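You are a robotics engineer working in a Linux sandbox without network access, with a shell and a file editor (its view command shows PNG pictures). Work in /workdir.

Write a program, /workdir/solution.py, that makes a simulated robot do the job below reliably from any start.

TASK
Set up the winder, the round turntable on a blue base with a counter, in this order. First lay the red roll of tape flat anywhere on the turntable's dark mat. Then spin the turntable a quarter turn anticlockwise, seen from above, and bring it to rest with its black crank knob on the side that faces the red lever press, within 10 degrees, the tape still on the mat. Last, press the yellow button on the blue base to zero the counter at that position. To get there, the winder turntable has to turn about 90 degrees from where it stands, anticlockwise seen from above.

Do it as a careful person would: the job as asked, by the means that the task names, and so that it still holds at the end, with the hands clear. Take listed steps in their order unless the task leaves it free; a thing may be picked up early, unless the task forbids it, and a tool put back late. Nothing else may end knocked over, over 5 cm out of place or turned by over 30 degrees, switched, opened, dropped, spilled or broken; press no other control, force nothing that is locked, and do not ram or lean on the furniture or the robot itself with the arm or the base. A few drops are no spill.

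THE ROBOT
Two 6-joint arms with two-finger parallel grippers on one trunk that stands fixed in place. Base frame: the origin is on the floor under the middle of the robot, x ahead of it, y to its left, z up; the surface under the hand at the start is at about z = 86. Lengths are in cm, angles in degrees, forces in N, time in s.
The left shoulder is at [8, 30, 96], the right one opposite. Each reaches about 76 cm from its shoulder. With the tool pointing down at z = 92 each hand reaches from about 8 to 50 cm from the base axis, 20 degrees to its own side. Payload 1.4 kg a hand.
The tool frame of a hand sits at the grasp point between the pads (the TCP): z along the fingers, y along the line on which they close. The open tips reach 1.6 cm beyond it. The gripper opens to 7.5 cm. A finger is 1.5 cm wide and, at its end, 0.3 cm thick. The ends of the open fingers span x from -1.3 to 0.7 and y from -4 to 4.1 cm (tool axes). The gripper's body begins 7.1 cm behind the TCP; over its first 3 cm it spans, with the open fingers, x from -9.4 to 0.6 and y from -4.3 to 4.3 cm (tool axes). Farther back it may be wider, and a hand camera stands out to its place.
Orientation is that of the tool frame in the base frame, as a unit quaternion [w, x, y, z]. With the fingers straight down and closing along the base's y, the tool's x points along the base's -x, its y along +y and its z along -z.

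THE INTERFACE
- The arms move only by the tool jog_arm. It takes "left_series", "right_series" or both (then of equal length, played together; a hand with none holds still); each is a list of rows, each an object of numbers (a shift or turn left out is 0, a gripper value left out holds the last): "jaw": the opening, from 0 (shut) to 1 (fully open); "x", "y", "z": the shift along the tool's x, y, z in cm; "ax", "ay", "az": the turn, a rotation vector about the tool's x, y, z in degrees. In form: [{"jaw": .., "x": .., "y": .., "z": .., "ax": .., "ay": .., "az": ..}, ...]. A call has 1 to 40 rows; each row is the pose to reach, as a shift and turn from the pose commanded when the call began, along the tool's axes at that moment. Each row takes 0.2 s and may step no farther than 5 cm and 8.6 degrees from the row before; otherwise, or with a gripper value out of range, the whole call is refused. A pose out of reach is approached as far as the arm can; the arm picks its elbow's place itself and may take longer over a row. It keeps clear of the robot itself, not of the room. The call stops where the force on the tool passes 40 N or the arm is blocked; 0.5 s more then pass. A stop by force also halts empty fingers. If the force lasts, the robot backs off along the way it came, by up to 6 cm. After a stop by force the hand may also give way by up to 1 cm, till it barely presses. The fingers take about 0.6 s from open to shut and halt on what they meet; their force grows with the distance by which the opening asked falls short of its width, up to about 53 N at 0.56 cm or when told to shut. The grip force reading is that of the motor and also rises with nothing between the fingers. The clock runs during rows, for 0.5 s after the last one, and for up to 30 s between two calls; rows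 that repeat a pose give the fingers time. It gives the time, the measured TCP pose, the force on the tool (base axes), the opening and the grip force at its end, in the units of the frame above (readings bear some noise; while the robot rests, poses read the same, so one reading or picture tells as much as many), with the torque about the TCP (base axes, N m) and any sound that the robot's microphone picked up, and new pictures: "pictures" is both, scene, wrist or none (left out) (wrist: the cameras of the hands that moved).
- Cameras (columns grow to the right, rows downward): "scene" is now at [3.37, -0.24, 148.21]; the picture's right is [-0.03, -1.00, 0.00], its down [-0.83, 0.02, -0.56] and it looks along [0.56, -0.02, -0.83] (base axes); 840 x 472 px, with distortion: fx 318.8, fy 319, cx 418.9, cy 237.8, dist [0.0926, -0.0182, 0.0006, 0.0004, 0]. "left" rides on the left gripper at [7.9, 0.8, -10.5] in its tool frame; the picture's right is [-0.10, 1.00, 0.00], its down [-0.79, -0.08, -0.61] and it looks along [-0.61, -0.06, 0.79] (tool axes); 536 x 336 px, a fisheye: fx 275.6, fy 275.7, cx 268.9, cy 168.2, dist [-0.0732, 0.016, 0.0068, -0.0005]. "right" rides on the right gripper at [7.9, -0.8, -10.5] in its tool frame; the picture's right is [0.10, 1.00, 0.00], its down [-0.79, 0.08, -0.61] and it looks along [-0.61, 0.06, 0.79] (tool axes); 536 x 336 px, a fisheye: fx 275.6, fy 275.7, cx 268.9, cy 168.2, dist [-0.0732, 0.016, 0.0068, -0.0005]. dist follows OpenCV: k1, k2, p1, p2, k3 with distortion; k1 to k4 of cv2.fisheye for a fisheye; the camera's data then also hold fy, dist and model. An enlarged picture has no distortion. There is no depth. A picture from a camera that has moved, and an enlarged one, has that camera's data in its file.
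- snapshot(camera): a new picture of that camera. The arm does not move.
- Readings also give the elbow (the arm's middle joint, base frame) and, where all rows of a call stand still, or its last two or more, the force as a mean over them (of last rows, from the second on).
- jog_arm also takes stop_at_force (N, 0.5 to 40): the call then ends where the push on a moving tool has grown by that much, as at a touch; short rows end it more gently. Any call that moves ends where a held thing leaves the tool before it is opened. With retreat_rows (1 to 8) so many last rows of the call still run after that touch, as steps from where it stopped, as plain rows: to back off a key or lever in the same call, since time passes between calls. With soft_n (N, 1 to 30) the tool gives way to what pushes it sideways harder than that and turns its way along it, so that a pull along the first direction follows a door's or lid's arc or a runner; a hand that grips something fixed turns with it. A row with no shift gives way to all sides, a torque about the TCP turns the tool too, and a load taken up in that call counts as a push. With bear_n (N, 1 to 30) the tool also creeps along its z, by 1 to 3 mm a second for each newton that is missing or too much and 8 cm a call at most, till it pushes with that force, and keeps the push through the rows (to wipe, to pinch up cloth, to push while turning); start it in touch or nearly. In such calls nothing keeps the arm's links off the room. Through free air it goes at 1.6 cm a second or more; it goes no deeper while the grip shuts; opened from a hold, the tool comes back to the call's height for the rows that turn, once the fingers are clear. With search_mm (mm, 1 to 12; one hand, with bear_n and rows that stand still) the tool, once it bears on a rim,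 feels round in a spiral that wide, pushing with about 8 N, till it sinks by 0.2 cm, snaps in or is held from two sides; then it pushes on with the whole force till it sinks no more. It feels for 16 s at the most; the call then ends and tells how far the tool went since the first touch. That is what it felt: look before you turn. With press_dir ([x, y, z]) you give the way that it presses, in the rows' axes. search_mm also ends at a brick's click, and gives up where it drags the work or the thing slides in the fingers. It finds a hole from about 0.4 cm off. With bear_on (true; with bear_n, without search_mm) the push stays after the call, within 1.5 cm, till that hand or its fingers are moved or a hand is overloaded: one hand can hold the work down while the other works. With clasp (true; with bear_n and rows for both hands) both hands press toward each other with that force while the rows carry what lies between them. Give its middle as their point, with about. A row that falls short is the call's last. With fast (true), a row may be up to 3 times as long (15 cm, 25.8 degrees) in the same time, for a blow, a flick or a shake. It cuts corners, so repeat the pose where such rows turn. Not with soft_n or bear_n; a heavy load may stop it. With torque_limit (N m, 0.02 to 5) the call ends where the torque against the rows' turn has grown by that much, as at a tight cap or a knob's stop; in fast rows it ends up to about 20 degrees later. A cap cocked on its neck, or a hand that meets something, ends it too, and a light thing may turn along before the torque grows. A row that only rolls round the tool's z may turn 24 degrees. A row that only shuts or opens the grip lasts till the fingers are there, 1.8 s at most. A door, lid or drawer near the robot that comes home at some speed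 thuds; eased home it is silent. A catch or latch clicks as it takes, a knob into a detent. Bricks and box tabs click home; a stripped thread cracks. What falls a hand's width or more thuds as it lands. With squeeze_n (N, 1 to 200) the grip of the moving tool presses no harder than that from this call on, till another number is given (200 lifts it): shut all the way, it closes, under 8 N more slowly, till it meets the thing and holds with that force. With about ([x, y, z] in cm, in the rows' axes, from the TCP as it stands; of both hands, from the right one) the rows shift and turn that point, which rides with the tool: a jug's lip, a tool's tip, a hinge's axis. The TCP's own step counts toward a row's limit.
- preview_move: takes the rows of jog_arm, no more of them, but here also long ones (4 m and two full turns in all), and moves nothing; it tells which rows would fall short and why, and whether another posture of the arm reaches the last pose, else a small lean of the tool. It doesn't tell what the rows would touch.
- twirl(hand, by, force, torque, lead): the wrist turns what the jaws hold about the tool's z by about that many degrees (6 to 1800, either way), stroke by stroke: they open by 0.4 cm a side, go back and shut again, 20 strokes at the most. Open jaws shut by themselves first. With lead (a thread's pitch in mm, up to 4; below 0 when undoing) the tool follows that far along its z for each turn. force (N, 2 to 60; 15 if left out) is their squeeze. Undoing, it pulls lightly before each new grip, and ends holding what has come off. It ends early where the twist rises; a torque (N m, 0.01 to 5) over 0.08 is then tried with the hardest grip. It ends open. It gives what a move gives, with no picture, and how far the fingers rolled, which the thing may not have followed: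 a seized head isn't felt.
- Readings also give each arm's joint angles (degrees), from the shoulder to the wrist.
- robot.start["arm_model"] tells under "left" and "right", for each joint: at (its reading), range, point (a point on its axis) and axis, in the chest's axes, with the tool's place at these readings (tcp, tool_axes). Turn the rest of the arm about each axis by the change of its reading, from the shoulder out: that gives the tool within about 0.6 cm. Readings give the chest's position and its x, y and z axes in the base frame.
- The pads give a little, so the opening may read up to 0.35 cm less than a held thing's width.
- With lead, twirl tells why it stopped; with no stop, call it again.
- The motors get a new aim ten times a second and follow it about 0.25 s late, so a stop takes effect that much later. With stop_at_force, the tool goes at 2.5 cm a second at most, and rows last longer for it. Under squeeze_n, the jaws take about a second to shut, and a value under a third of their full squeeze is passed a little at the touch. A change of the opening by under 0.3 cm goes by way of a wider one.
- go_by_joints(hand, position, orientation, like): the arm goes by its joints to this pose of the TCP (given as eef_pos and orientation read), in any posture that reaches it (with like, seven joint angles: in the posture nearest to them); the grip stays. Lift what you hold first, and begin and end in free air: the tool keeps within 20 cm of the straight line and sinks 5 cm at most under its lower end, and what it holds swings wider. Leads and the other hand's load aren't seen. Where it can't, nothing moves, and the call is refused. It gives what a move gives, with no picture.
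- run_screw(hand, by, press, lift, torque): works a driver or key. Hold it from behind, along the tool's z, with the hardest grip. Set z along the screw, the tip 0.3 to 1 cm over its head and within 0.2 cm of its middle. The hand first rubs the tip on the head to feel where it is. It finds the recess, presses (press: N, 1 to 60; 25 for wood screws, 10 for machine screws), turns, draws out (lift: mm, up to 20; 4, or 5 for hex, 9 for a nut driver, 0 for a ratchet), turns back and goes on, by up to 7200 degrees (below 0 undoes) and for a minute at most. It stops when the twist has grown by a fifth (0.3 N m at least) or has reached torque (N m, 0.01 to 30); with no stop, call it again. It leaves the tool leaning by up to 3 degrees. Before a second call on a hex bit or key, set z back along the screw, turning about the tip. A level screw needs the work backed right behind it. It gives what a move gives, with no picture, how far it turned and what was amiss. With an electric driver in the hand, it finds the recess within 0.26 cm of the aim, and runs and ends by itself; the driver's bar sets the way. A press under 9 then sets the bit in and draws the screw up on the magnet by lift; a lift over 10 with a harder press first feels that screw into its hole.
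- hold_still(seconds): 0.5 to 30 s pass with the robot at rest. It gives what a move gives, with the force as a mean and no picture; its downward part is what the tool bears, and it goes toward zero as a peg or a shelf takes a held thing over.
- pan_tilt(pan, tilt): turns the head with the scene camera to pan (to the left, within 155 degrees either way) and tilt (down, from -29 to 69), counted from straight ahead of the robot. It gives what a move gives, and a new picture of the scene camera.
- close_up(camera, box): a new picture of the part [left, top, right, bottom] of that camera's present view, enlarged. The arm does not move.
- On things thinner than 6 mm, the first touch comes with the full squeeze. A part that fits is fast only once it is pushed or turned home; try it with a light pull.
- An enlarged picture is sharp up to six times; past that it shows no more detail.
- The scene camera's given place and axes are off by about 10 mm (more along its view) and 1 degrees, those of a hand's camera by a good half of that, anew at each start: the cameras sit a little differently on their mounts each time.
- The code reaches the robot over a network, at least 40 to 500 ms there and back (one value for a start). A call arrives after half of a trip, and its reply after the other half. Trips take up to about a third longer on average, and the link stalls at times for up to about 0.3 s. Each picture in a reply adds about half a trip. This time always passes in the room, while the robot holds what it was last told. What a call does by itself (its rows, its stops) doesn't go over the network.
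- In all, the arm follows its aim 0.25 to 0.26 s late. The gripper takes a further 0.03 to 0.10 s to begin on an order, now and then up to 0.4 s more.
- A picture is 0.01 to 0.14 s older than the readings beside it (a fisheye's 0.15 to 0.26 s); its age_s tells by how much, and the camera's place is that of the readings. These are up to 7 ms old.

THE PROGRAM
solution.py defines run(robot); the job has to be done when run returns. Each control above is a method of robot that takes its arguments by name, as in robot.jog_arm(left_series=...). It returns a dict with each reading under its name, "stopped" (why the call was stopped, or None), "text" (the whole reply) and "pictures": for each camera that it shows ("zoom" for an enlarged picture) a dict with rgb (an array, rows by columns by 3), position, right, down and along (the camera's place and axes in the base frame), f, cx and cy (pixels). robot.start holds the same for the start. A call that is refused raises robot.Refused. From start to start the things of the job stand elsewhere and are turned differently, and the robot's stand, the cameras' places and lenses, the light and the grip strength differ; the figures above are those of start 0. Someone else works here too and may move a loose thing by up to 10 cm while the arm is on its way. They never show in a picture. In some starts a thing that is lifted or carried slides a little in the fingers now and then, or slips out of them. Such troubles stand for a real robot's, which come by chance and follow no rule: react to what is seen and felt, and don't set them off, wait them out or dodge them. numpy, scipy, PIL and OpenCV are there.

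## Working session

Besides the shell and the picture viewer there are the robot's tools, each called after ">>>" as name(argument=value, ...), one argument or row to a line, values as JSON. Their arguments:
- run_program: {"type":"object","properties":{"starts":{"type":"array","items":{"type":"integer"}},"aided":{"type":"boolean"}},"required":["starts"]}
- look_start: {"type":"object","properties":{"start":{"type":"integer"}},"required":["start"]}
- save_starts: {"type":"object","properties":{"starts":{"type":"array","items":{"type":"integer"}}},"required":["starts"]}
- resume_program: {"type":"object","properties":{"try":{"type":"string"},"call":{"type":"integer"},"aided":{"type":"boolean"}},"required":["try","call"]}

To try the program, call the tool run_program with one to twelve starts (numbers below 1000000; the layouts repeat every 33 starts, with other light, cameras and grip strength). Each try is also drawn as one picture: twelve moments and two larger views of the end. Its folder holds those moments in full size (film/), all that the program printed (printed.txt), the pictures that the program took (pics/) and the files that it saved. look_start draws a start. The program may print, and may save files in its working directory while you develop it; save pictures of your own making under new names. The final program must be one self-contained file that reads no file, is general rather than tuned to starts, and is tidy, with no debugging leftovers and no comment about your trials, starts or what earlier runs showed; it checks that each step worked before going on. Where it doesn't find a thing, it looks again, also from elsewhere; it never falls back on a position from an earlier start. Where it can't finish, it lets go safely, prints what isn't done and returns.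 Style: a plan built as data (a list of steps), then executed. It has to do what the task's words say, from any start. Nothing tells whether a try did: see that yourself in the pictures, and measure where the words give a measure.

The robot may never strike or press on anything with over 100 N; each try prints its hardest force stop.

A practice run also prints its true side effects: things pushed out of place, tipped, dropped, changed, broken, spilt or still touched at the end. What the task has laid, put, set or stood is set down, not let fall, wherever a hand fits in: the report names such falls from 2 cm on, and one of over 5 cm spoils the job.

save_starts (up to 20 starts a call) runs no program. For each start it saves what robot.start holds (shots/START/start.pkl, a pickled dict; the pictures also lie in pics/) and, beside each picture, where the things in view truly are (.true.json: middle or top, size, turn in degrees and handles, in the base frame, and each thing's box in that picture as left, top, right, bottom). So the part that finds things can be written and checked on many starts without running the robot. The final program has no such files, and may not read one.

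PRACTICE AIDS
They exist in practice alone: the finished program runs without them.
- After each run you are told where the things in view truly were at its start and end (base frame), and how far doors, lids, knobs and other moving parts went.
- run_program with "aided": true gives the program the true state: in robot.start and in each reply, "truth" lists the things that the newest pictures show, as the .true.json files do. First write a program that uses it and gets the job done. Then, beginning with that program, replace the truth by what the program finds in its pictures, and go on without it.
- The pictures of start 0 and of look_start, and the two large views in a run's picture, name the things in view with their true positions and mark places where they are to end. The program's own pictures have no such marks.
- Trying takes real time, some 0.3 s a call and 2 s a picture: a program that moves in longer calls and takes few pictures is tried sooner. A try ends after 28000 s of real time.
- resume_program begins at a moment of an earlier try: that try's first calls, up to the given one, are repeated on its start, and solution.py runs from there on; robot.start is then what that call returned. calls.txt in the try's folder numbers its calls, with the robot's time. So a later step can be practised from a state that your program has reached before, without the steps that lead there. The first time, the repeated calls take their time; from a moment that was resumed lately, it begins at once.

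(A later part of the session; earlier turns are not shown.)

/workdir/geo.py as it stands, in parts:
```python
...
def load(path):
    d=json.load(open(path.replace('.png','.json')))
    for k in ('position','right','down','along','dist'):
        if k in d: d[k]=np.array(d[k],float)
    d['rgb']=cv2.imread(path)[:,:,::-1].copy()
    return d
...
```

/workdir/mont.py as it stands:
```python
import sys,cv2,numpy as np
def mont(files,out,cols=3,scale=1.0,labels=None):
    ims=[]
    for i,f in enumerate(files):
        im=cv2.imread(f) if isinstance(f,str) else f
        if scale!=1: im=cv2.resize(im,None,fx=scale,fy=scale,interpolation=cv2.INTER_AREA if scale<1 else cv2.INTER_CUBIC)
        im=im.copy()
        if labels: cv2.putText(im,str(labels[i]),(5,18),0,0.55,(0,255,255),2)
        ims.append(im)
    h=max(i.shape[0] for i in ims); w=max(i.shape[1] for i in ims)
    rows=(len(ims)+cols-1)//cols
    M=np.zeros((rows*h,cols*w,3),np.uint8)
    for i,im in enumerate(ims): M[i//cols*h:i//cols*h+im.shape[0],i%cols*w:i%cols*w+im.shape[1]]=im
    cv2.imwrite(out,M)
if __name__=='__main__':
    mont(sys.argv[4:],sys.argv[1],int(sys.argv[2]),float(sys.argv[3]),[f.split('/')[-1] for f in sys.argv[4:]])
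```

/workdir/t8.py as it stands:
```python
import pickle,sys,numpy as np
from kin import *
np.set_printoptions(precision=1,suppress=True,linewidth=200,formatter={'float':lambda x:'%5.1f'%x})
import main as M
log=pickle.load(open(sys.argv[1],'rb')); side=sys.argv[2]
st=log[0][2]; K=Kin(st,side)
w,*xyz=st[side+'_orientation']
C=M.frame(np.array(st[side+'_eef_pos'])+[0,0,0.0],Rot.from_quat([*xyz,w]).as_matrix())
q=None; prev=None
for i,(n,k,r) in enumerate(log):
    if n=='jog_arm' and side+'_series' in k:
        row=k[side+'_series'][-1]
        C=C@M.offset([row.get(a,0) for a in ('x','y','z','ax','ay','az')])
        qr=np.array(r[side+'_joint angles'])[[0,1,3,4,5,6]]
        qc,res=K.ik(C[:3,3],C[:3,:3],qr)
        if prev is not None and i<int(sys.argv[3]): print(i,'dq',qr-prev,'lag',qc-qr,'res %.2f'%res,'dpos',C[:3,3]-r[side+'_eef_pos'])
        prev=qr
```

>>> run_program(
  starts=[0,7,15,21,25,5,4,17],
)

```text
start 0: the program ran to its end; ended at 140 s after 72 calls; force stops 0; side effects: none; picture: runs/011_start0/film.png
truly, at the start (base frame, cm): insulating tape middle [48.4, 14.9, 86.9], turned -145.0 degrees; winder mat top [77.0, -17.0, 91.3], turned -90.0 degrees; winder turntable middle [76.8, -17.0, 91.0], turned to 0.0 degrees (shut 0.0, open 360.0); counter reset button middle [60.9, -20.5, 89.7], slid to -0.0 (shut 0.0, open 0.3); test splice middle [57.7, -31.9, 86.8], turned -94.0 degrees; red cut heat-shrink sleeve middle [59.0, 38.5, 86.4]; blue cut heat-shrink sleeve middle [61.3, 36.5, 86.4]; test splice middle [57.7, -46.9, 86.8], turned -89.0 degrees; red cut wire middle [57.3, 10.5, 86.2]; black cut wire middle [58.2, 9.8, 86.2]; yellow cut wire middle [59.1, 9.1, 86.2]; cut length of spiral wrap middle [62.9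, 10.5, 86.3]; press ram middle [66.5, -47.0, 101.5], slid to -0.0 (shut 0.0, open 3.8); blue tubing reel middle [74.5, 8.0, 87.4], turned -90.0 degrees; press lever middle [66.8, -50.6, 114.0], turned to -0.0 degrees (shut 0.0, open 70.0); spiral wrap tail middle [54.5, 69.8, 88.3]
truly, at the end (base frame, cm): insulating tape middle [79.6, -24.0, 92.3], turned -72.0 degrees; winder mat top [77.0, -17.0, 91.3], turned -3.0 degrees; winder turntable middle [77.0, -17.2, 91.0], turned to 87.4 degrees (shut 0.0, open 360.0); counter reset button middle [60.9, -20.5, 89.7], slid to -0.0 (shut 0.0, open 0.3); test splice middle [57.7, -31.9, 86.8], turned -94.0 degrees; black cut heat-shrink sleeve middle [56.7, 40.5, 86.4]; test splice middle [57.7, -46.9, 86.8], turned -89.0 degrees; red cut heat-shrink sleeve middle [59.0, 38.5, 86.4]; blue cut heat-shrink sleeve middle [61.3, 36.5, 86.4]; press ram middle [66.5, -47.0, 101.5], slid to -0.0 (shut 0.0, open 3.8); press lever middle [66.8, -50.6, 114.0], turned to -0.0 degrees (shut 0.0, open 70.0); red cut wire middle [57.3, 10.5, 86.2]; black cut wire middle [58.2, 9.8, 86.2]
truly, parts that move: winder turntable turns from 0 (shut) to 360 (open) degrees: 0 at the start, -32.2 to 87.4 on the way, 87.4 at the end; counter reset button slides from 0 (shut) to 3 (open) mm: -0 at the start, -0 to 3 on the way, -0 at the end; press ram slides from 0 (shut) to 38 (open) mm: -0 at the start, -0 to -0 on the way, -0 at the end; press lever turns from 0 (shut) to 70 (open) degrees: -0 at the start, -0 to -0 on the way, -0 at the end
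Done.

start 7: the program ran to its end; ended at 137 s after 59 calls; force stops 0; side effects: none; picture: runs/011_start7/film.png
truly, at the start (base frame, cm): insulating tape middle [34.4, 6.5, 86.9], turned 77.0 degrees; winder mat top [77.0, 3.0, 91.3], turned -90.0 degrees; winder turntable middle [76.8, 3.0, 91.0], turned to 0.0 degrees (shut 0.0, open 360.0); counter reset button middle [60.9, -0.5, 89.7], slid to -0.0 (shut 0.0, open 0.3); red cut wire middle [57.3, 30.5, 86.2]; black cut wire middle [58.2, 29.8, 86.2]; test splice middle [57.7, -25.6, 86.8], turned -94.0 degrees; yellow cut wire middle [59.1, 29.1, 86.2]; test splice middle [57.7, -40.6, 86.8], turned -89.0 degrees; cut length of spiral wrap middle [62.9, 30.5, 86.3]; press ram middle [66.5, -27.0, 101.5], slid to -0.0 (shut 0.0, open 3.8); blue cut heat-shrink sleeve middle [61.3, 56.5, 86.4]; red cut heat-shrink sleeve middle [59.0, 58.5, 86.4]; blue tubing reel middle [74.5, 28.0, 87.4], turned -90.0 degrees; black cut heat-shrink sleeve middle [56.7, 60.5, 86.4]; press lever middle [66.8, -30.6, 114.0], turned to -0.0 degrees (shut 0.0, open 70.0)
truly, at the end (base frame, cm): insulating tape middle [71.3, 0.6, 92.3], turned -171.0 degrees; winder mat top [77.0, 3.0, 91.3], turned -3.0 degrees; winder turntable middle [77.0, 2.8, 91.0], turned to 86.9 degrees (shut 0.0, open 360.0); counter reset button middle [60.9, -0.5, 89.7], slid to -0.0 (shut 0.0, open 0.3); red cut wire middle [57.3, 30.5, 86.2]; test splice middle [57.7, -40.6, 86.8], turned -89.0 degrees; black cut wire middle [58.2, 29.8, 86.2]; test splice middle [57.7, -25.6, 86.8], turned -94.0 degrees; yellow cut wire middle [59.1, 29.1, 86.2]; cut length of spiral wrap middle [62.9, 30.5, 86.3]; press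 ram middle [66.5, -27.0, 101.5], slid to -0.0 (shut 0.0, open 3.8); black cut heat-shrink sleeve middle [56.7, 60.5, 86.4]; press lever middle [66.8, -30.6, 114.0], turned to -0.0 degrees (shut 0.0, open 70.0); red cut heat-shrink sleeve middle [59.0, 58.5, 86.4]; blue cut heat-shrink sleeve middle [61.3, 56.5, 86.4]
truly, parts that move: winder turntable turns from 0 (shut) to 360 (open) degrees: 0 at the start, -6 to 87.4 on the way, 86.9 at the end; counter reset button slides from 0 (shut) to 3 (open) mm: -0 at the start, -0 to 3 on the way, -0 at the end; press ram slides from 0 (shut) to 38 (open) mm: -0 at the start, -0 to -0 on the way, -0 at the end; press lever turns from 0 (shut) to 70 (open) degrees: -0 at the start, -0 to -0 on the way, -0 at the end
While trying to lay the tape flat on the mat: the left hand stays 3.4 cm short of its goal.
Done.

start 15: the program ran to its end; ended at 141 s after 71 calls; force stops 0; side effects: none; picture: runs/011_start15/film.png
truly, at the start (base frame, cm): insulating tape middle [54.9, 12.2, 86.9], turned 109.0 degrees; winder mat top [77.0, 13.0, 91.3], turned -90.0 degrees; winder turntable middle [76.8, 13.0, 91.0], turned to 0.0 degrees (shut 0.0, open 360.0); counter reset button middle [60.9, 9.5, 89.7], slid to -0.0 (shut 0.0, open 0.3); test splice middle [57.7, -36.9, 86.8], turned -89.0 degrees; test splice middle [57.7, -21.9, 86.8], turned -94.0 degrees; red cut wire middle [57.3, 40.5, 86.2]; black cut wire middle [58.2, 39.8, 86.2]; yellow cut wire middle [59.1, 39.1, 86.2]; cut length of spiral wrap middle [62.9, 40.5, 86.3]; press ram middle [66.5, -17.0, 101.5], slid to -0.0 (shut 0.0, open 3.8); blue tubing reel middle [74.5, 38.0, 87.4], turned -90.0 degrees; press lever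 middle [66.8, -20.6, 114.0], turned to -0.0 degrees (shut 0.0, open 70.0); blue cut heat-shrink sleeve middle [61.3, 66.5, 86.4]; red cut heat-shrink sleeve middle [59.0, 68.5, 86.4]; black cut heat-shrink sleeve middle [56.7, 70.5, 86.4]
truly, at the end (base frame, cm): insulating tape middle [75.9, 6.4, 92.3], turned -171.0 degrees; winder mat top [77.0, 13.0, 91.3], turned 4.0 degrees; winder turntable middle [77.0, 12.8, 91.0], turned to 93.8 degrees (shut 0.0, open 360.0); counter reset button middle [60.9, 9.5, 89.7], slid to -0.0 (shut 0.0, open 0.3); red cut wire middle [57.3, 40.5, 86.2]; test splice middle [57.7, -36.9, 86.8], turned -89.0 degrees; black cut wire middle [58.2, 39.8, 86.2]; yellow cut wire middle [59.1, 39.1, 86.2]; test splice middle [57.7, -21.9, 86.8], turned -94.0 degrees; cut length of spiral wrap middle [62.9, 40.5, 86.3]; press ram middle [66.5, -17.0, 101.5], slid to -0.0 (shut 0.0, open 3.8); press lever middle [66.8, -20.6, 114.0], turned to -0.0 degrees (shut 0.0, open 70.0)
truly, parts that move: winder turntable turns from 0 (shut) to 360 (open) degrees: 0 at the start, 0 to 93.8 on the way, 93.8 at the end; counter reset button slides from 0 (shut) to 3 (open) mm: -0 at the start, -0 to 3 on the way, -0 at the end; press ram slides from 0 (shut) to 38 (open) mm: -0 at the start, -0 to -0 on the way, -0 at the end; press lever turns from 0 (shut) to 70 (open) degrees: -0 at the start, -0 to -0 on the way, -0 at the end; oven tray slides from 0 (shut) to 165 (open) mm: 0 at the start, 0 to 0 on the way, 0 at the end
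Done.

start 21: the program ran to its end; ended at 149 s after 71 calls; force stops 0; side effects: none; picture: runs/011_start21/film.png
truly, at the start (base frame, cm): insulating tape middle [38.1, 24.1, 86.9], turned 13.0 degrees; winder mat top [77.0, 13.0, 91.3], turned -90.0 degrees; winder turntable middle [76.8, 13.0, 91.0], turned to 0.0 degrees (shut 0.0, open 360.0); counter reset button middle [60.9, 9.5, 89.7], slid to -0.0 (shut 0.0, open 0.3); test splice middle [48.0, -20.0, 86.8], turned -89.0 degrees; test splice middle [48.0, -5.0, 86.8], turned -94.0 degrees; red cut wire middle [57.3, 40.5, 86.2]; black cut wire middle [58.2, 39.8, 86.2]; yellow cut wire middle [59.1, 39.1, 86.2]; press ram middle [66.5, -17.0, 101.5], slid to -0.0 (shut 0.0, open 3.8); cut length of spiral wrap middle [62.9, 40.5, 86.3]; press lever middle [66.8, -20.6, 114.0], turned to -0.0 degrees (shut 0.0, open 70.0); oven tray middle [82.0, -42.3, 92.5], slid to 0.0 (shut 0.0, open 16.5); blue tubing reel middle [74.5, 38.0, 87.4], turned -90.0 degrees
truly, at the end (base frame, cm): insulating tape middle [75.7, 6.2, 92.3], turned 85.0 degrees; winder mat top [77.0, 13.0, 91.3], turned 2.0 degrees; winder turntable middle [77.0, 12.8, 91.0], turned to 92.3 degrees (shut 0.0, open 360.0); counter reset button middle [60.9, 9.5, 89.7], slid to -0.0 (shut 0.0, open 0.3); test splice middle [48.0, -20.0, 86.8], turned -89.0 degrees; red cut wire middle [57.3, 40.5, 86.2]; black cut wire middle [58.2, 39.8, 86.2]; yellow cut wire middle [59.1, 39.1, 86.2]; cut length of spiral wrap middle [62.9, 40.5, 86.3]; test splice middle [48.0, -5.0, 86.8], turned -94.0 degrees; press ram middle [66.5, -17.0, 101.5], slid to -0.0 (shut 0.0, open 3.8); press lever middle [66.8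, -20.6, 114.0], turned to -0.0 degrees (shut 0.0, open 70.0)
truly, parts that move: winder turntable turns from 0 (shut) to 360 (open) degrees: 0 at the start, 0 to 92.3 on the way, 92.3 at the end; counter reset button slides from 0 (shut) to 3 (open) mm: -0 at the start, -0 to 3 on the way, -0 at the end; press ram slides from 0 (shut) to 38 (open) mm: -0 at the start, -0 to -0 on the way, -0 at the end; press lever turns from 0 (shut) to 70 (open) degrees: -0 at the start, -0 to -0 on the way, -0 at the end; oven tray slides from 0 (shut) to 165 (open) mm: 0 at the start, 0 to 0 on the way, 0 at the end
Done.

start 25: the program ran to its end; ended at 224 s after 116 calls; force stops 1, the hardest at 40 N; side effects: none; picture: runs/011_start25/film.png
truly, at the start (base frame, cm): insulating tape middle [57.5, -24.0, 86.9], turned -130.0 degrees; winder mat top [82.0, -17.0, 91.3], turned -90.0 degrees; winder turntable middle [81.8, -17.0, 91.0], turned to 0.0 degrees (shut 0.0, open 360.0); counter reset button middle [65.9, -20.5, 89.7], slid to -0.0 (shut 0.0, open 0.3); black cut heat-shrink sleeve middle [61.7, 40.5, 86.4]; red cut heat-shrink sleeve middle [64.0, 38.5, 86.4]; blue cut heat-shrink sleeve middle [66.3, 36.5, 86.4]; test splice middle [62.7, -46.7, 86.8], turned -94.0 degrees; red cut wire middle [62.3, 10.5, 86.2]; black cut wire middle [63.2, 9.8, 86.2]; yellow cut wire middle [64.1, 9.1, 86.2]; cut length of spiral wrap middle [67.9, 10.5, 86.3]; press ram middle [71.5, -47.0, 101.5], slid to -0.0 (shut 0.0, open 3.8); test splice middle [62.7, -61.7, 86.8], turned -89.0 degrees; spiral wrap tail middle [59.5, 69.8, 88.3]
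truly, at the end (base frame, cm): insulating tape middle [72.9, -17.5, 92.3], turned -119.0 degrees; winder mat top [82.0, -17.0, 91.3], turned -84.0 degrees; winder turntable middle [81.8, -17.0, 91.0], turned to 5.9 degrees (shut 0.0, open 360.0); counter reset button middle [65.9, -20.5, 89.7], slid to -0.0 (shut 0.0, open 0.3); test splice middle [62.7, -46.7, 86.8], turned -94.0 degrees; press ram middle [71.5, -47.0, 101.5], slid to -0.0 (shut 0.0, open 3.8)
truly, parts that move: winder turntable turns from 0 (shut) to 360 (open) degrees: 0 at the start, -2 to 6 on the way, 5.9 at the end; counter reset button slides from 0 (shut) to 3 (open) mm: -0 at the start, -0 to -0 on the way, -0 at the end; press ram slides from 0 (shut) to 38 (open) mm: -0 at the start, -0 to -0 on the way, -0 at the end; press lever turns from 0 (shut) to 70 (open) degrees: -0 at the start, -0 to -0 on the way, -0 at the end
While trying to lay the tape flat on the mat: the right hand stays 3.8 cm short of its goal.
While trying to lay the tape flat on the mat: the right arm was stopped: stopped in row 5 (right hand): the force on the tool passed its limit at 40 N (the readings are from after the stop); the commanded pose is now the measured one.
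While trying to lay the tape flat on the mat: the tape is nowhere to be seen.
While trying to lay the tape flat on the mat: the right hand stays 6.0 cm short of its goal.
While trying to lay the tape flat on the mat: the right hand stays 3.8 cm short of its goal.
While trying to lay the tape flat on the mat: the right camera does not show the tape lying where it was.
While trying to lay the tape flat on the mat: the right camera does not show the tape lying where it was.
Not done: lay the tape flat on the mat; turn the knob a quarter turn, to the press; press the yellow button.

start 5: the program ran to its end; ended at 267 s after 108 calls; force stops 0; side effects: none; picture: runs/011_start5/film.png
truly, at the start (base frame, cm): insulating tape middle [51.5, 14.4, 86.9], turned 157.0 degrees; winder mat top [77.0, -17.0, 91.3], turned -90.0 degrees; winder turntable middle [76.8, -17.0, 91.0], turned to 0.0 degrees (shut 0.0, open 360.0); counter reset button middle [60.9, -20.5, 89.7], slid to -0.0 (shut 0.0, open 0.3); test splice middle [57.7, -31.5, 86.8], turned -94.0 degrees; black cut heat-shrink sleeve middle [56.7, 40.5, 86.4]; red cut heat-shrink sleeve middle [59.0, 38.5, 86.4]; blue cut heat-shrink sleeve middle [61.3, 36.5, 86.4]; test splice middle [57.7, -46.5, 86.8], turned -89.0 degrees; red cut wire middle [57.3, 10.5, 86.2]; black cut wire middle [58.2, 9.8, 86.2]; yellow cut wire middle [59.1, 9.1, 86.2]; cut length of spiral wrap middle [62.9, 10.5, 86.3]; press ram middle [66.5, -47.0, 101.5], slid to -0.0 (shut 0.0, open 3.8); blue tubing reel middle [74.5, 8.0, 87.4], turned -90.0 degrees; press lever middle [66.8, -50.6, 114.0], turned to -0.0 degrees (shut 0.0, open 70.0)
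truly, at the end (base frame, cm): insulating tape middle [79.8, -23.6, 92.3], turned -108.0 degrees; winder mat top [77.0, -17.0, 91.3], turned -3.0 degrees; winder turntable middle [77.0, -17.2, 91.0], turned to 86.8 degrees (shut 0.0, open 360.0); counter reset button middle [60.9, -20.5, 89.7], slid to -0.0 (shut 0.0, open 0.3); test splice middle [57.7, -31.5, 86.8], turned -94.0 degrees; test splice middle [57.7, -46.5, 86.8], turned -89.0 degrees; press ram middle [66.5, -47.0, 101.5], slid to -0.0 (shut 0.0, open 3.8); black cut heat-shrink sleeve middle [56.7, 40.5, 86.4]; small spiral wrap reel middle [44.7, 77.9, 91.4], turned -90.0 degrees; flat carton middle [44.0, 77.2, 87.3], turned -90.0 degrees; press lever middle [66.8, -50.6, 114.0], turned to -0.0 degrees (shut 0.0, open 70.0); red cut heat-shrink sleeve middle [59.0, 38.5, 86.4]
truly, parts that move: winder turntable turns from 0 (shut) to 360 (open) degrees: 0 at the start, -49.1 to 86.9 on the way, 86.8 at the end; counter reset button slides from 0 (shut) to 3 (open) mm: -0 at the start, -0 to 3 on the way, -0 at the end; press ram slides from 0 (shut) to 38 (open) mm: -0 at the start, -0 to -0 on the way, -0 at the end; press lever turns from 0 (shut) to 70 (open) degrees: -0 at the start, -0 to -0 on the way, -0 at the end
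While trying to lay the tape flat on the mat: the right hand stays 5.9 cm short of its goal.
While trying to lay the tape flat on the mat: the right hand stays 8.1 cm short of its goal.
While trying to lay the tape flat on the mat: the tape is nowhere to be seen.
Done.

start 4: the program ran to its end; ended at 114 s after 62 calls; force stops 0; side effects: none; picture: runs/011_start4/film.png
truly, at the start (base frame, cm): insulating tape middle [47.0, -3.1, 86.9], turned 66.0 degrees; winder mat top [82.0, -12.0, 91.3], turned -90.0 degrees; winder turntable middle [81.8, -12.0, 91.0], turned to 0.0 degrees (shut 0.0, open 360.0); counter reset button middle [65.9, -15.5, 89.7], slid to -0.0 (shut 0.0, open 0.3); test splice middle [62.7, -34.3, 86.8], turned -94.0 degrees; black cut heat-shrink sleeve middle [61.7, 45.5, 86.4]; red cut wire middle [62.3, 15.5, 86.2]; red cut heat-shrink sleeve middle [64.0, 43.5, 86.4]; black cut wire middle [63.2, 14.8, 86.2]; blue cut heat-shrink sleeve middle [66.3, 41.5, 86.4]; yellow cut wire middle [64.1, 14.1, 86.2]; test splice middle [62.7, -49.3, 86.8], turned -89.0 degrees; cut length of spiral wrap middle [67.9, 15.5, 86.3]; press ram middle [71.5, -42.0, 101.5], slid to -0.0 (shut 0.0, open 3.8); blue tubing reel middle [79.5, 13.0, 87.4], turned -90.0 degrees; press lever middle [71.8, -45.6, 114.0], turned to -0.0 degrees (shut 0.0, open 70.0)
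truly, at the end (base frame, cm): insulating tape middle [47.0, -3.1, 86.9], turned 66.0 degrees; winder mat top [82.0, -12.0, 91.3], turned -90.0 degrees; winder turntable middle [81.8, -12.0, 91.0], turned to 0.0 degrees (shut 0.0, open 360.0); counter reset button middle [65.9, -15.5, 89.7], slid to -0.0 (shut 0.0, open 0.3); test splice middle [62.7, -34.3, 86.8], turned -94.0 degrees; black cut heat-shrink sleeve middle [61.7, 45.5, 86.4]; red cut heat-shrink sleeve middle [64.0, 43.5, 86.4]; test splice middle [62.7, -49.3, 86.8], turned -89.0 degrees; blue cut heat-shrink sleeve middle [66.3, 41.5, 86.4]
truly, parts that move: winder turntable turns from 0 (shut) to 360 (open) degrees: 0 at the start, 0 to 0 on the way, 0 at the end; counter reset button slides from 0 (shut) to 3 (open) mm: -0 at the start, -0 to -0 on the way, -0 at the end; press ram slides from 0 (shut) to 38 (open) mm: -0 at the start, -0 to -0 on the way, -0 at the end; press lever turns from 0 (shut) to 70 (open) degrees: -0 at the start, -0 to -0 on the way, -0 at the end
While trying to lay the tape flat on the mat: the right camera does not show the winder clearly.
While trying to lay the tape flat on the mat: the right camera does not show the winder clearly.
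While trying to lay the tape flat on the mat: the right camera does not show the winder clearly.
While trying to lay the tape flat on the mat: the right camera does not show the winder clearly.
While trying to lay the tape flat on the mat: the right camera does not show the winder clearly.
While trying to lay the tape flat on the mat: the right camera does not show the winder clearly.
Not done: lay the tape flat on the mat; turn the knob a quarter turn, to the press; press the yellow button.

start 17: the program ran to its end; ended at 178 s after 89 calls; force stops 0; side effects: none; picture: runs/011_start17/film.png
truly, at the start (base frame, cm): insulating tape middle [32.5, 19.7, 86.9], turned -34.0 degrees; winder mat top [77.0, -7.0, 91.3], turned -90.0 degrees; winder turntable middle [76.8, -7.0, 91.0], turned to 0.0 degrees (shut 0.0, open 360.0); counter reset button middle [60.9, -10.5, 89.7], slid to -0.0 (shut 0.0, open 0.3); test splice middle [49.0, -25.0, 86.8], turned -94.0 degrees; test splice middle [49.0, -40.0, 86.8], turned -89.0 degrees; red cut wire middle [57.3, 20.5, 86.2]; black cut wire middle [58.2, 19.8, 86.2]; yellow cut wire middle [59.1, 19.1, 86.2]; cut length of spiral wrap middle [62.9, 20.5, 86.3]; black cut heat-shrink sleeve middle [56.7, 50.5, 86.4]; red cut heat-shrink sleeve middle [59.0, 48.5, 86.4]; blue cut heat-shrink sleeve middle [61.3, 46.5, 86.4]; press ram middle [66.5, -37.0, 101.5], slid to -0.0 (shut 0.0, open 3.8); blue tubing reel middle [74.5, 18.0, 87.4], turned -90.0 degrees; press lever middle [66.8, -40.6, 114.0], turned to -0.0 degrees (shut 0.0, open 70.0)
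truly, at the end (base frame, cm): insulating tape middle [83.4, -10.4, 92.3], turned -5.0 degrees; winder mat top [77.0, -7.0, 91.3], turned -3.0 degrees; winder turntable middle [77.0, -7.2, 91.0], turned to 87.2 degrees (shut 0.0, open 360.0); counter reset button middle [60.9, -10.5, 89.7], slid to -0.0 (shut 0.0, open 0.3); test splice middle [49.0, -40.0, 86.8], turned -89.0 degrees; test splice middle [49.0, -25.0, 86.8], turned -94.0 degrees; black cut heat-shrink sleeve middle [56.7, 50.5, 86.4]; red cut wire middle [57.3, 20.5, 86.2]; red cut heat-shrink sleeve middle [59.0, 48.5, 86.4]; black cut wire middle [58.2, 19.8, 86.2]; yellow cut wire middle [59.1, 19.1, 86.2]; press ram middle [66.5, -37.0, 101.5], slid to -0.0 (shut 0.0, open 3.8); blue cut heat-shrink sleeve middle [61.3, 46.5, 86.4]; press lever middle [66.8, -40.6, 114.0], turned to -0.0 degrees (shut 0.0, open 70.0); cut length of spiral wrap middle [62.9, 20.5, 86.3]
truly, parts that move: winder turntable turns from 0 (shut) to 360 (open) degrees: 0 at the start, -2.3 to 87.5 on the way, 87.2 at the end; counter reset button slides from 0 (shut) to 3 (open) mm: -0 at the start, -0 to 3 on the way, -0 at the end; press ram slides from 0 (shut) to 38 (open) mm: -0 at the start, -0 to -0 on the way, -0 at the end; press lever turns from 0 (shut) to 70 (open) degrees: -0 at the start, -0 to -0 on the way, -0 at the end
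While trying to lay the tape flat on the mat: the right hand cannot get at the tape.
While trying to lay the tape flat on the mat: the right hand cannot get at the tape.
While trying to lay the tape flat on the mat: the right hand cannot get at the tape.
While trying to lay the tape flat on the mat: the right hand cannot get at the tape.
While trying to lay the tape flat on the mat: the right hand cannot get at the tape.
Done.
```

```bash
cd /workdir; echo == 0; sed -n 9,46p runs/011_start0/notes.txt | cut -c1-150; echo == 4; sed -n 9,16p runs/011_start4/notes.txt | cut -c1-150; echo == 7;  sed -n 9,36p runs/011_start7/notes.txt | cut -c1-150
```

```text
== 0
inspect (array([ 76.15, -17.38,  91.3 ]), 0.3) knob 179.9 [0.95] tape [-28.17  32.22  -4.74] [0.01 0.   1.  ] 42.8 [1. 1.] (0.8s)
  #9 16.5 r 15 [52.14, -21.88, 102.01] F [0.9, 0.2, 0.2] w 7.5 el 101.0 
  #10 snapshot right
sight_winder [-2.78 -0.89  0.72 -0.64 -4.85  1.94] [0.95 0.67] [ 50.3  -22.28 103.63] head 10.3 lean 57.2 (0.1s)
  #11 17.8 r 3 [52.15, -21.88, 102.01] F [-2.9, -1.0, -0.8] w 7.5 el 101.0 
  #12 21.7 r 17 [46.25, 10.02, 92.34] F [-4.4, -3.9, -0.9] w 7.5 el 70.0 
  #13 snapshot right
sight_tape [1. 1.] tape [47.17 14.54 87.36] (0.0s)
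  #14 23.4 r 5 [47.09, 11.42, 90.17] F [-4.3, -5.2, -1.4] w 7.5 el 64.8 
  #15 snapshot right
sight_tape [1. 1.] tape [47.19 14.54 87.37] (0.1s)
  #16 25.5 r 7 [48.62, 13.33, 88.31] F [-5.2, -5.8, -0.1] w 7.5 el 56.1 
  #17 27.6 r 8 [48.91, 13.67, 86.87] F [-4.3, -3.4, 0.2] w 7.5 el 55.7 
lower [46.7  14.01 88.15] head 47.2 lean 46.0 miss [ 0.03 -0.05  0.14] tip [47.22 14.48 86.76] (0.0s)
  #18 29.6 r 3 [49.01, 13.8, 86.93] F [-1.4, -2.0, 0.7] w 5.98 el 55.5 
  #19 32.8 r 13 [48.88, 13.57, 93.17] F [-1.1, -1.1, -2.8] w 5.98 el 34.4 
  #20 snapshot right
sight_held_tape [0.08 0.   1.38] (0.0s)
spot_on_mat [ 67.94 -17.86  93.16] head 11.1 lean 52.0 spot [-7.2  -0.24  0.95] gap 1.3 (0.3s)
  #21 37.1 r 17 [55.68, -20.25, 94.72] F [3.1, 0.8, -0.8] w 5.98 el 94.8 
  #22 snapshot right
sight_held_tape [0.07 0.   1.56] (0.0s)
spot_on_mat [ 67.79 -17.89  93.27] head 11.1 lean 52.0 spot [-7.2  -0.24  0.95] gap 1.4 (0.2s)
  #23 39.5 r 8 [67.88, -17.84, 95.63] F [4.9, 2.2, 2.6] w 5.98 el 39.6 
  #24 41.5 r 7 [68.86, -17.62, 93.16] F [-1.3, -0.8, 1.2] w 5.98 el 38.0 
  #25 43.4 r 7 [69.42, -17.6, 92.12] F [-7.5, -1.5, 0.3] w 5.98 el 36.3 
lower [ 67.79 -17.89  93.27] head 11.1 lean 52.0 miss [-0.04 -0.03  0.39] tip [ 68.6  -17.75  92.21] (0.0s)
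  #26 45.2 r 6 [69.87, -17.47, 91.99] F [6.2, 2.6, 3.7] w 5.98 el 43.7 
press tip [ 69.08 -17.61  92.18] aim [ 68.39 -17.77  90.52] (0.0s)
  #27 46.5 r 3 [69.65, -17.61, 91.45] F [-1.3, 0.3, 0.1] w 7.5 el 44.4 
  #28 48.9 r 9 [69.82, -17.55, 94.71] F [11.7, 2.4, 2.7] w 7.5 el 28.7 
  #29 54.3 r 24 [27.69, -34.57, 102.91] F [1.7, 0.2, 2.7] w 7.5 el 109.0 
  #30 pan_tilt 0 48
  #31 close_up scene [409, 127, 553, 236]
inspect (array([ 76.15, -17.38,  91.3 ]), 0.3) knob 152.3 [0.94] tape [-7.78  0.66  1.28] [-0.01 -0.    1.  ] 7.8 [1. 1.] (0.5s)
  #32 60.5 r 3 [27.65, -34.48, 102.88] F [0.5, 0.6, 1.4] w 0.0 el 109.0 
  #33 64.0 r 15 [53.99, -21.53, 100.49] F [-4.3, 0.2, -0.8] w 0.0 el 92.3 
  #34 snapshot right
== 4
inspect (array([ 82.46, -10.88,  91.3 ]), 0.3) knob 179.9 [0.96] tape [-34.69   9.    -4.73] [-0.  0.  1.] 35.8 [1. 1.] (0.6s)
  #9 17.2 r 18 [58.99, -16.92, 102.26] F [-5.0, -1.8, -1.5] w 7.51 el 78.5 
  #10 snapshot right
sight_winder SETBACK the right camera does not show the winder clearly [0.93 0.  ] None
  #11 19.7 r 5 [61.43, -22.15, 102.56] F [-1.5, 0.3, -0.4] w 7.51 el 72.3 
  #12 snapshot right
sight_winder SETBACK the right camera does not show the winder clearly [0.91 0.17] None
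  #13 22.8 r 8 [58.62, -10.76, 102.51] F [-6.6, -3.5, -2.9] w 7.51 el 72.1 
== 7
inspect (array([76.92,  1.93, 91.3 ]), -0.0) knob 180.0 [0.92] tape [-42.28   3.67  -4.88] [-0.01  0.    1.  ] 42.4 [1. 1.] (0.5s)
  #9 20.0 l 18 [54.38, 11.19, 102.27] F [-5.4, 2.4, -2.2] w 7.49 el 87.0 
  #10 snapshot left
sight_winder [ 0.02 -0.76 -0.23 -0.89  1.71 -1.1 ] [0.93 1.  ] [ 54.07  10.71 101.71] head -19.8 lean 50.8 (0.0s)
  #11 22.0 l 3 [54.38, 11.18, 102.28] F [-5.1, 3.0, -2.1] w 7.49 el 86.9 
  #12 25.5 l 13 [30.59, 9.77, 93.63] F [2.7, -1.6, -0.2] w 7.49 el 141.2 
  #13 snapshot left
sight_tape [1. 1.] tape [34.22  5.29 87.05] (0.0s)
  #14 28.1 l 6 [31.76, 8.05, 91.4] F [-1.4, 2.0, -0.1] w 7.49 el 141.4 
  #15 snapshot left
sight_tape [1. 1.] tape [34.23  5.31 87.06] (0.0s)
  #16 30.9 l 7 [33.3, 6.64, 89.32] F [-1.7, 2.4, 1.2] w 7.49 el 140.3 
  #17 32.9 l 6 [33.84, 6.23, 88.33] F [-2.7, 2.7, -0.4] w 7.49 el 140.1 
lower [33.69  5.78 87.84] head -41.2 lean 46.0 miss [-0.04  0.11 -0.02] tip [34.18  5.43 86.29] (0.0s)
  #18 35.1 l 3 [34.0, 6.1, 88.39] F [-0.6, 2.4, 0.2] w 6.11 el 140.0 
  #19 38.6 l 13 [33.76, 6.36, 95.89] F [-0.1, 0.4, -2.3] w 6.11 el 127.8 
  #20 snapshot left
sight_held_tape [ 0.09 -0.    1.15] (0.0s)
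spot_on_mat [72.59  8.56 92.9 ] head -17.8 lean 60.0 spot [-3.43  6.33  0.95] gap 2.0 (0.3s)
  #21 43.0 l 14 [59.21, 13.28, 97.43] F [-5.2, 1.5, -1.2] w 6.11 el 97.1 
  #22 snapshot left
sight_held_tape [ 0.24 -0.    1.27] (0.0s)
spot_on_mat [72.56  8.56 93.09] head -17.8 lean 60.0 spot [-3.43  6.33  0.95] gap 2.0 (0.3s)
  #23 46.4 l 9 [71.34, 9.53, 97.5] F [-10.0, 3.3, -3.5] w 6.11 el 40.5 
  #24 48.6 l 7 [72.14, 9.2, 94.93] F [-9.2, 2.8, -1.4] w 6.11 el 37.2 
  #25 50.9 l 7 [73.15, 8.93, 94.5] F [-5.2, 1.2, -0.7] w 6.11 el 32.0 
lower [72.56  8.56 93.09] head -17.8 lean 60.0 miss [ 0.33 -0.12  0.8 ] tip [73.92  8.11 92.6 ] (0.0s)
  #26 52.9 l 6 [73.37, 8.91, 94.59] F [8.0, -2.7, 3.1] w 6.11 el 40.3 
```

```bash
cd /workdir && cat > shot.py <<'E'
import pickle,sys,cv2,numpy as np
from mont import mont
# usage: shot.py out cols scale run:call ...
ims=[];lab=[]
for a in sys.argv[4:]:
    run,calls=a.split(':'); log=pickle.load(open(f'runs/{run}/log.pkl','rb'))
    for c in calls.split(','):
        p=list(log[int(c)][2]['pictures'].values())[0]; ims.append(np.ascontiguousarray(p['rgb'][:,:,::-1])); lab.append(run+':'+c)
mont(ims,sys.argv[1],int(sys.argv[2]),float(sys.argv[3]),lab)
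E
python shot.py v/a.png 2 1.2 011_start4:10,12 011_start0:10,22;  sed -n 37,44p runs/011_start7/notes.txt | cut -c1-150
```

```text
press tip [74.22  8.07 92.72] aim [73.33  8.32 90.48] (0.0s)
  #27 55.0 l 3 [73.41, 8.89, 94.78] F [0.8, -0.4, 0.2] w 7.49 el 40.5  left hand out of reach, approached as far as the arm can: row 1 (row 1: the arm
  #28 57.9 l 10 [72.76, 9.11, 97.22] F [-0.7, 0.9, -2.2] w 7.49 el 47.6 
  #29 64.3 l 28 [26.35, 36.58, 100.72] F [3.2, 3.6, 3.4] w 7.49 el 123.3 
  #30 pan_tilt 0 48
  #31 close_up scene [351, 143, 479, 241]
inspect (array([76.92,  1.93, 91.3 ]), -0.0) knob 180.2 [0.94] tape [-2.94  5.51  1.15] [-0.01 -0.    1.  ] 6.2 [1. 1.] (0.5s)
  #32 71.7 l 3 [26.19, 36.57, 100.66] F [0.7, 2.4, 0.6] w 0.0 el 123.4 
```

View /workdir/v/a.png

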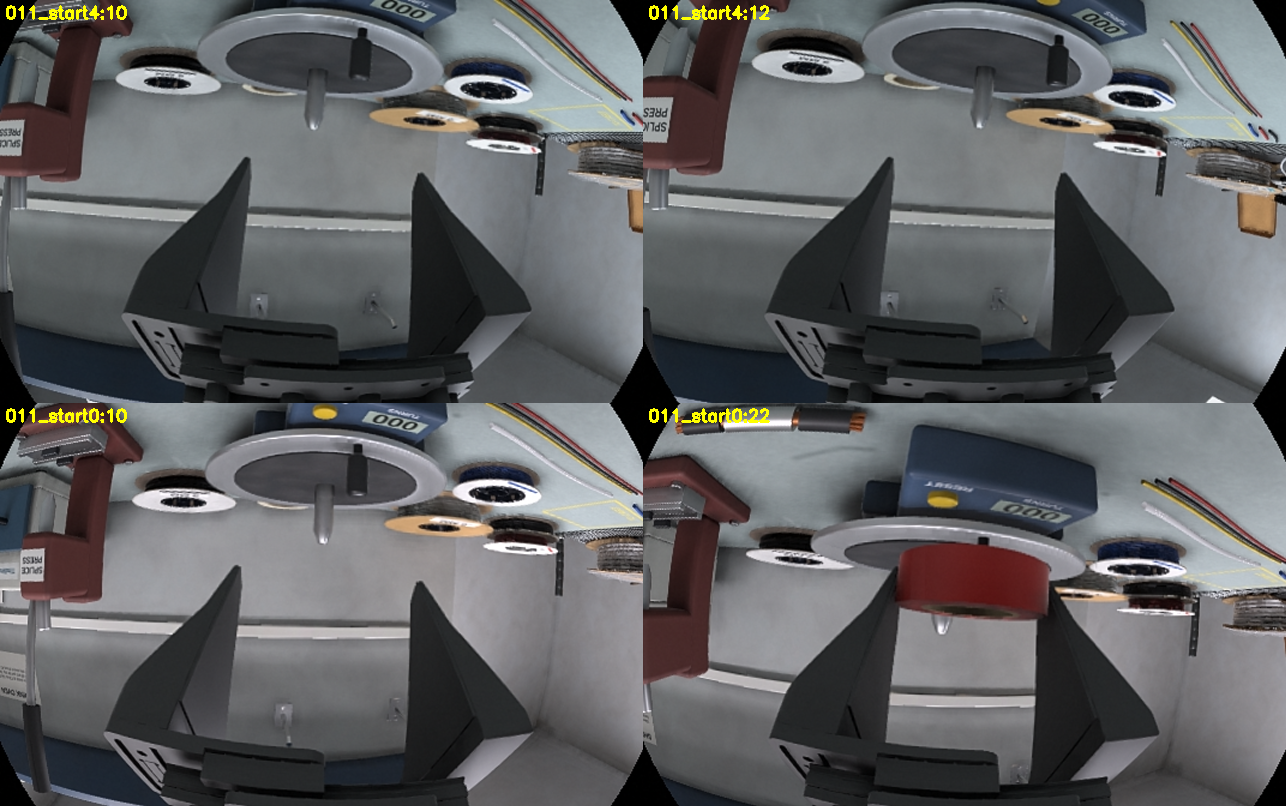

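```bash
cd /workdir && grep -h "out of reach" runs/011*/notes.txt | cut -c1-420 | head -12; python t8.py runs/011_start7/log.pkl left 36 | tail -9 | cut -c1-170; echo == 25; sed -n 9,75p runs/011_start25/notes.txt | cut -c1-130 | grep -v -E "snapshot|pan_tilt|close_up"
```

```text
  #27 55.0 l 3 [73.41, 8.89, 94.78] F [0.8, -0.4, 0.2] w 7.49 el 40.5  left hand out of reach, approached as far as the arm can: row 1 (row 1: the arm is stretched; short by 0.0 cm and 4.0 degrees)
24 dq [  0.1   4.5  -3.3  -0.4   0.0   0.0] lag [  0.0   1.0  -1.4  -0.3   0.4   0.3] res 0.00 dpos [  0.4  -0.1  -0.0]
25 dq [  0.0   3.7  -5.2   0.2   0.0   0.0] lag [ -0.0   1.1  -0.7   0.3   0.3   0.2] res 0.00 dpos [  0.1   0.1  -0.8]
26 dq [  0.0  -3.3   8.3  -7.9   0.2   0.0] lag [  0.0   0.4   1.7   1.5   0.2   0.3] res 0.00 dpos [ -0.8   0.2  -2.2]
27 dq [  0.0  -0.1   0.2  -0.5   0.0   0.0] lag [  0.0   0.5   1.5   2.0   0.2   0.3] res 0.00 dpos [ -0.8   0.2  -2.4]
28 dq [  0.0  -5.6   7.1  -4.1  -0.1  -0.1] lag [ -0.0   6.1 -16.8  13.3   0.1   0.1] res 0.00 dpos [  0.4  -0.1   1.4]
29 dq [-38.2 -87.8  75.7  50.1  -3.9  -4.1] lag [  3.7   5.7 -11.7   9.6   3.7   2.7] res 0.00 dpos [  0.3  -0.5   3.3]
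32 dq [ -0.3  -0.2   0.1   0.3  -0.1   0.0] lag [  4.0   5.9 -11.8   9.3   3.8   2.7] res 0.00 dpos [  0.5  -0.4   3.4]
33 dq [ 41.9  48.7 -34.8 -38.2   4.0   4.9] lag [  0.0   5.2 -12.0  10.5  -0.3   0.2] res 0.00 dpos [  0.9  -0.5   1.1]
35 dq [ -9.7  37.7 -46.9   9.9  -8.5  -6.2] lag [  0.5  13.4 -27.9  18.7   1.0   0.7] res 0.30 dpos [  0.1  -0.3  -0.2]
== 25
inspect (array([ 79.74, -16.82,  91.3 ]), -0.1) knob 179.9 [0.95] tape [-24.2   -7.05  -4.64] [0. 0. 1.] 25.2 [1. 1.] (0.5s)
  #9 17.9 r 16 [55.67, -21.36, 102.08] F [-3.7, -1.6, -1.5] w 7.5 el 91.5 
sight_winder [-4.49  0.01  0.78 -0.58 -5.67 -2.95] [0.94 0.65] [ 52.37 -21.13 103.98] head 10.4 lean 58.1 (0.7s)
  #11 20.3 r 3 [55.68, -21.34, 102.1] F [-3.1, -0.6, -0.7] w 7.5 el 91.4 
  #12 22.4 r 7 [52.85, -24.37, 92.39] F [1.6, 1.1, 1.0] w 7.5 el 101.5 
sight_tape [1. 1.] tape [ 55.06 -24.17  86.94] (0.0s)
  #14 24.7 r 6 [54.35, -24.54, 89.28] F [-3.9, 0.2, -0.3] w 7.5 el 100.3 
sight_tape [1. 1.] tape [ 55.04 -24.11  86.98] (0.1s)
  #16 27.3 r 7 [56.52, -24.3, 87.46] F [-4.2, -0.8, -0.1] w 7.5 el 95.9 
  #17 29.4 r 7 [57.38, -24.26, 86.13] F [-5.4, 0.6, 1.0] w 7.5 el 94.5 
lower [ 54.33 -24.19  87.76] head 6.9 lean 46.0 miss [ 0.06  0.03 -0.05] tip [ 55.09 -24.08  86.18] (0.0s)
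  #18 31.5 r 3 [57.65, -24.24, 86.32] F [-4.5, -0.5, 0.0] w 5.98 el 93.9 
  #19 34.8 r 13 [57.34, -24.21, 93.25] F [-0.3, 0.2, -2.1] w 5.98 el 83.4 
sight_held_tape [0.47 0.   1.27] (0.0s)
spot_on_mat [ 71.08 -17.12  93.2 ] head 1.0 lean 66.0 spot [-7.69 -0.3   0.95] gap 1.1 (0.4s)
  #21 37.9 r 8 [60.22, -17.39, 94.81] F [1.5, -0.7, 0.7] w 5.98 el 96.6 
sight_held_tape [ 0.37 -0.    1.24] (0.0s)
spot_on_mat [ 71.21 -18.18  93.12] head 0.1 lean 64.0 spot [-7.58 -1.37  0.95] gap 1.2 (0.4s)
  #23 41.5 r 8 [69.81, -17.08, 92.82] F [3.3, 4.5, 7.0] w 5.95 el 36.0 
  #24 43.0 r 4 [70.66, -16.89, 94.56] F [-1.3, 1.7, 2.5] w 5.95 el 37.5 
  #25 44.7 r 11 [70.35, -17.88, 96.33] F [-7.4, -3.9, -2.0] w 5.94 el 73.2 stopped in row 5 (right hand): the force on the tool pa
  #34 56.3 l 11 [19.45, 45.92, 103.68] F [-0.2, -0.9, -2.0] w 7.5 el 112.0  stops so far: 1, the hardest at 40 N
  #35 62.0 r 25 [23.13, -44.53, 103.27] F [-0.5, 1.1, -2.2] w 5.94 el 106.2  stops so far: 1, the hardest at 40 N
inspect (array([ 79.74, -16.82,  91.3 ]), -0.1) knob 185.8 [0.96] tape None [0.37 0.81] (2.3s)
  #41 74.6 r 19 [55.11, -24.79, 89.7] F [-4.4, -0.9, -1.0] w 5.94 el 95.3  stops so far: 1, the hardest at 40 N
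  #42 76.7 r 7 [56.75, -24.54, 88.1] F [-8.4, -1.3, 1.5] w 5.94 el 94.1  stops so far: 1, the hardest at 40 N
  #43 79.2 r 9 [58.66, -24.21, 87.74] F [-4.7, -1.3, 2.9] w 5.94 el 93.5  stops so far: 1, the hardest at 40 N
lower [ 54.33 -24.19  87.76] head 6.9 lean 46.0 miss [1.29 0.07 1.64] tip [ 56.41 -24.04  87.92] (0.0s)
  #44 81.0 r 5 [58.91, -24.24, 87.57] F [2.0, 0.3, 4.5] w 5.94 el 94.9  stops so far: 1, the hardest at 40 N
press tip [ 56.68 -24.07  87.81] aim [ 54.79 -24.14  84.93] (0.0s)
  #45 82.5 r 3 [57.76, -24.34, 86.29] F [0.0, 0.4, 2.1] w 7.5 el 95.5  stops so far: 1, the hardest at 40 N
  #46 85.0 r 9 [57.5, -24.39, 89.17] F [0.2, -0.1, -2.6] w 7.5 el 90.0  stops so far: 1, the hardest at 40 N
  #47 87.3 r 8 [57.44, -24.54, 93.71] F [-0.1, 0.2, -2.0] w 7.5 el 80.5  stops so far: 1, the hardest at 40 N
  #48 91.3 r 16 [29.46, -34.92, 103.2] F [2.9, 0.4, 1.3] w 7.5 el 103.9  stops so far: 1, the hardest at 40 N
inspect (array([ 79.74, -16.82,  91.3 ]), -0.1) knob 185.8 [0.93] tape [-21.77  -7.14  -4.59] [-0.01 -0.01  1.  ] 22.9 [1. 1.] (0.
  #51 97.5 r 16 [58.98, -21.46, 100.51] F [-5.0, -0.6, -1.4] w 7.5 el 72.8  stops so far: 1, the hardest at 40 N
sight_winder [-4.43 -0.05  0.71 -0.81 -5.64 -2.91] [0.94 1.  ] [ 55.89 -21.29 102.17] head 9.8 lean 51.1 (0.1s)
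  #53 99.2 r 3 [58.99, -21.45, 100.52] F [-5.2, -0.6, -2.0] w 7.5 el 72.8  stops so far: 1, the hardest at 40 N
  #54 101.3 r 7 [55.19, -24.64, 91.86] F [4.9, 1.1, 1.4] w 7.5 el 92.5  stops so far: 1, the hardest at 40 N
sight_tape [1. 1.] tape [ 57.5  -24.24  86.93] (0.1s)
  #56 103.6 r 6 [56.74, -24.65, 89.55] F [-4.3, 1.2, -0.2] w 7.5 el 91.2  stops so far: 1, the hardest at 40 N
sight_tape [1. 1.] tape [ 57.49 -24.21  86.94] (0.1s)
  #58 106.1 r 7 [58.8, -24.39, 87.58] F [-5.5, 0.0, -0.1] w 7.5 el 86.5  stops so far: 1, the hardest at 40 N
  #59 108.4 r 8 [59.7, -24.33, 86.31] F [-5.4, 0.1, 0.2] w 7.5 el 84.7  stops so far: 1, the hardest at 40 N
```

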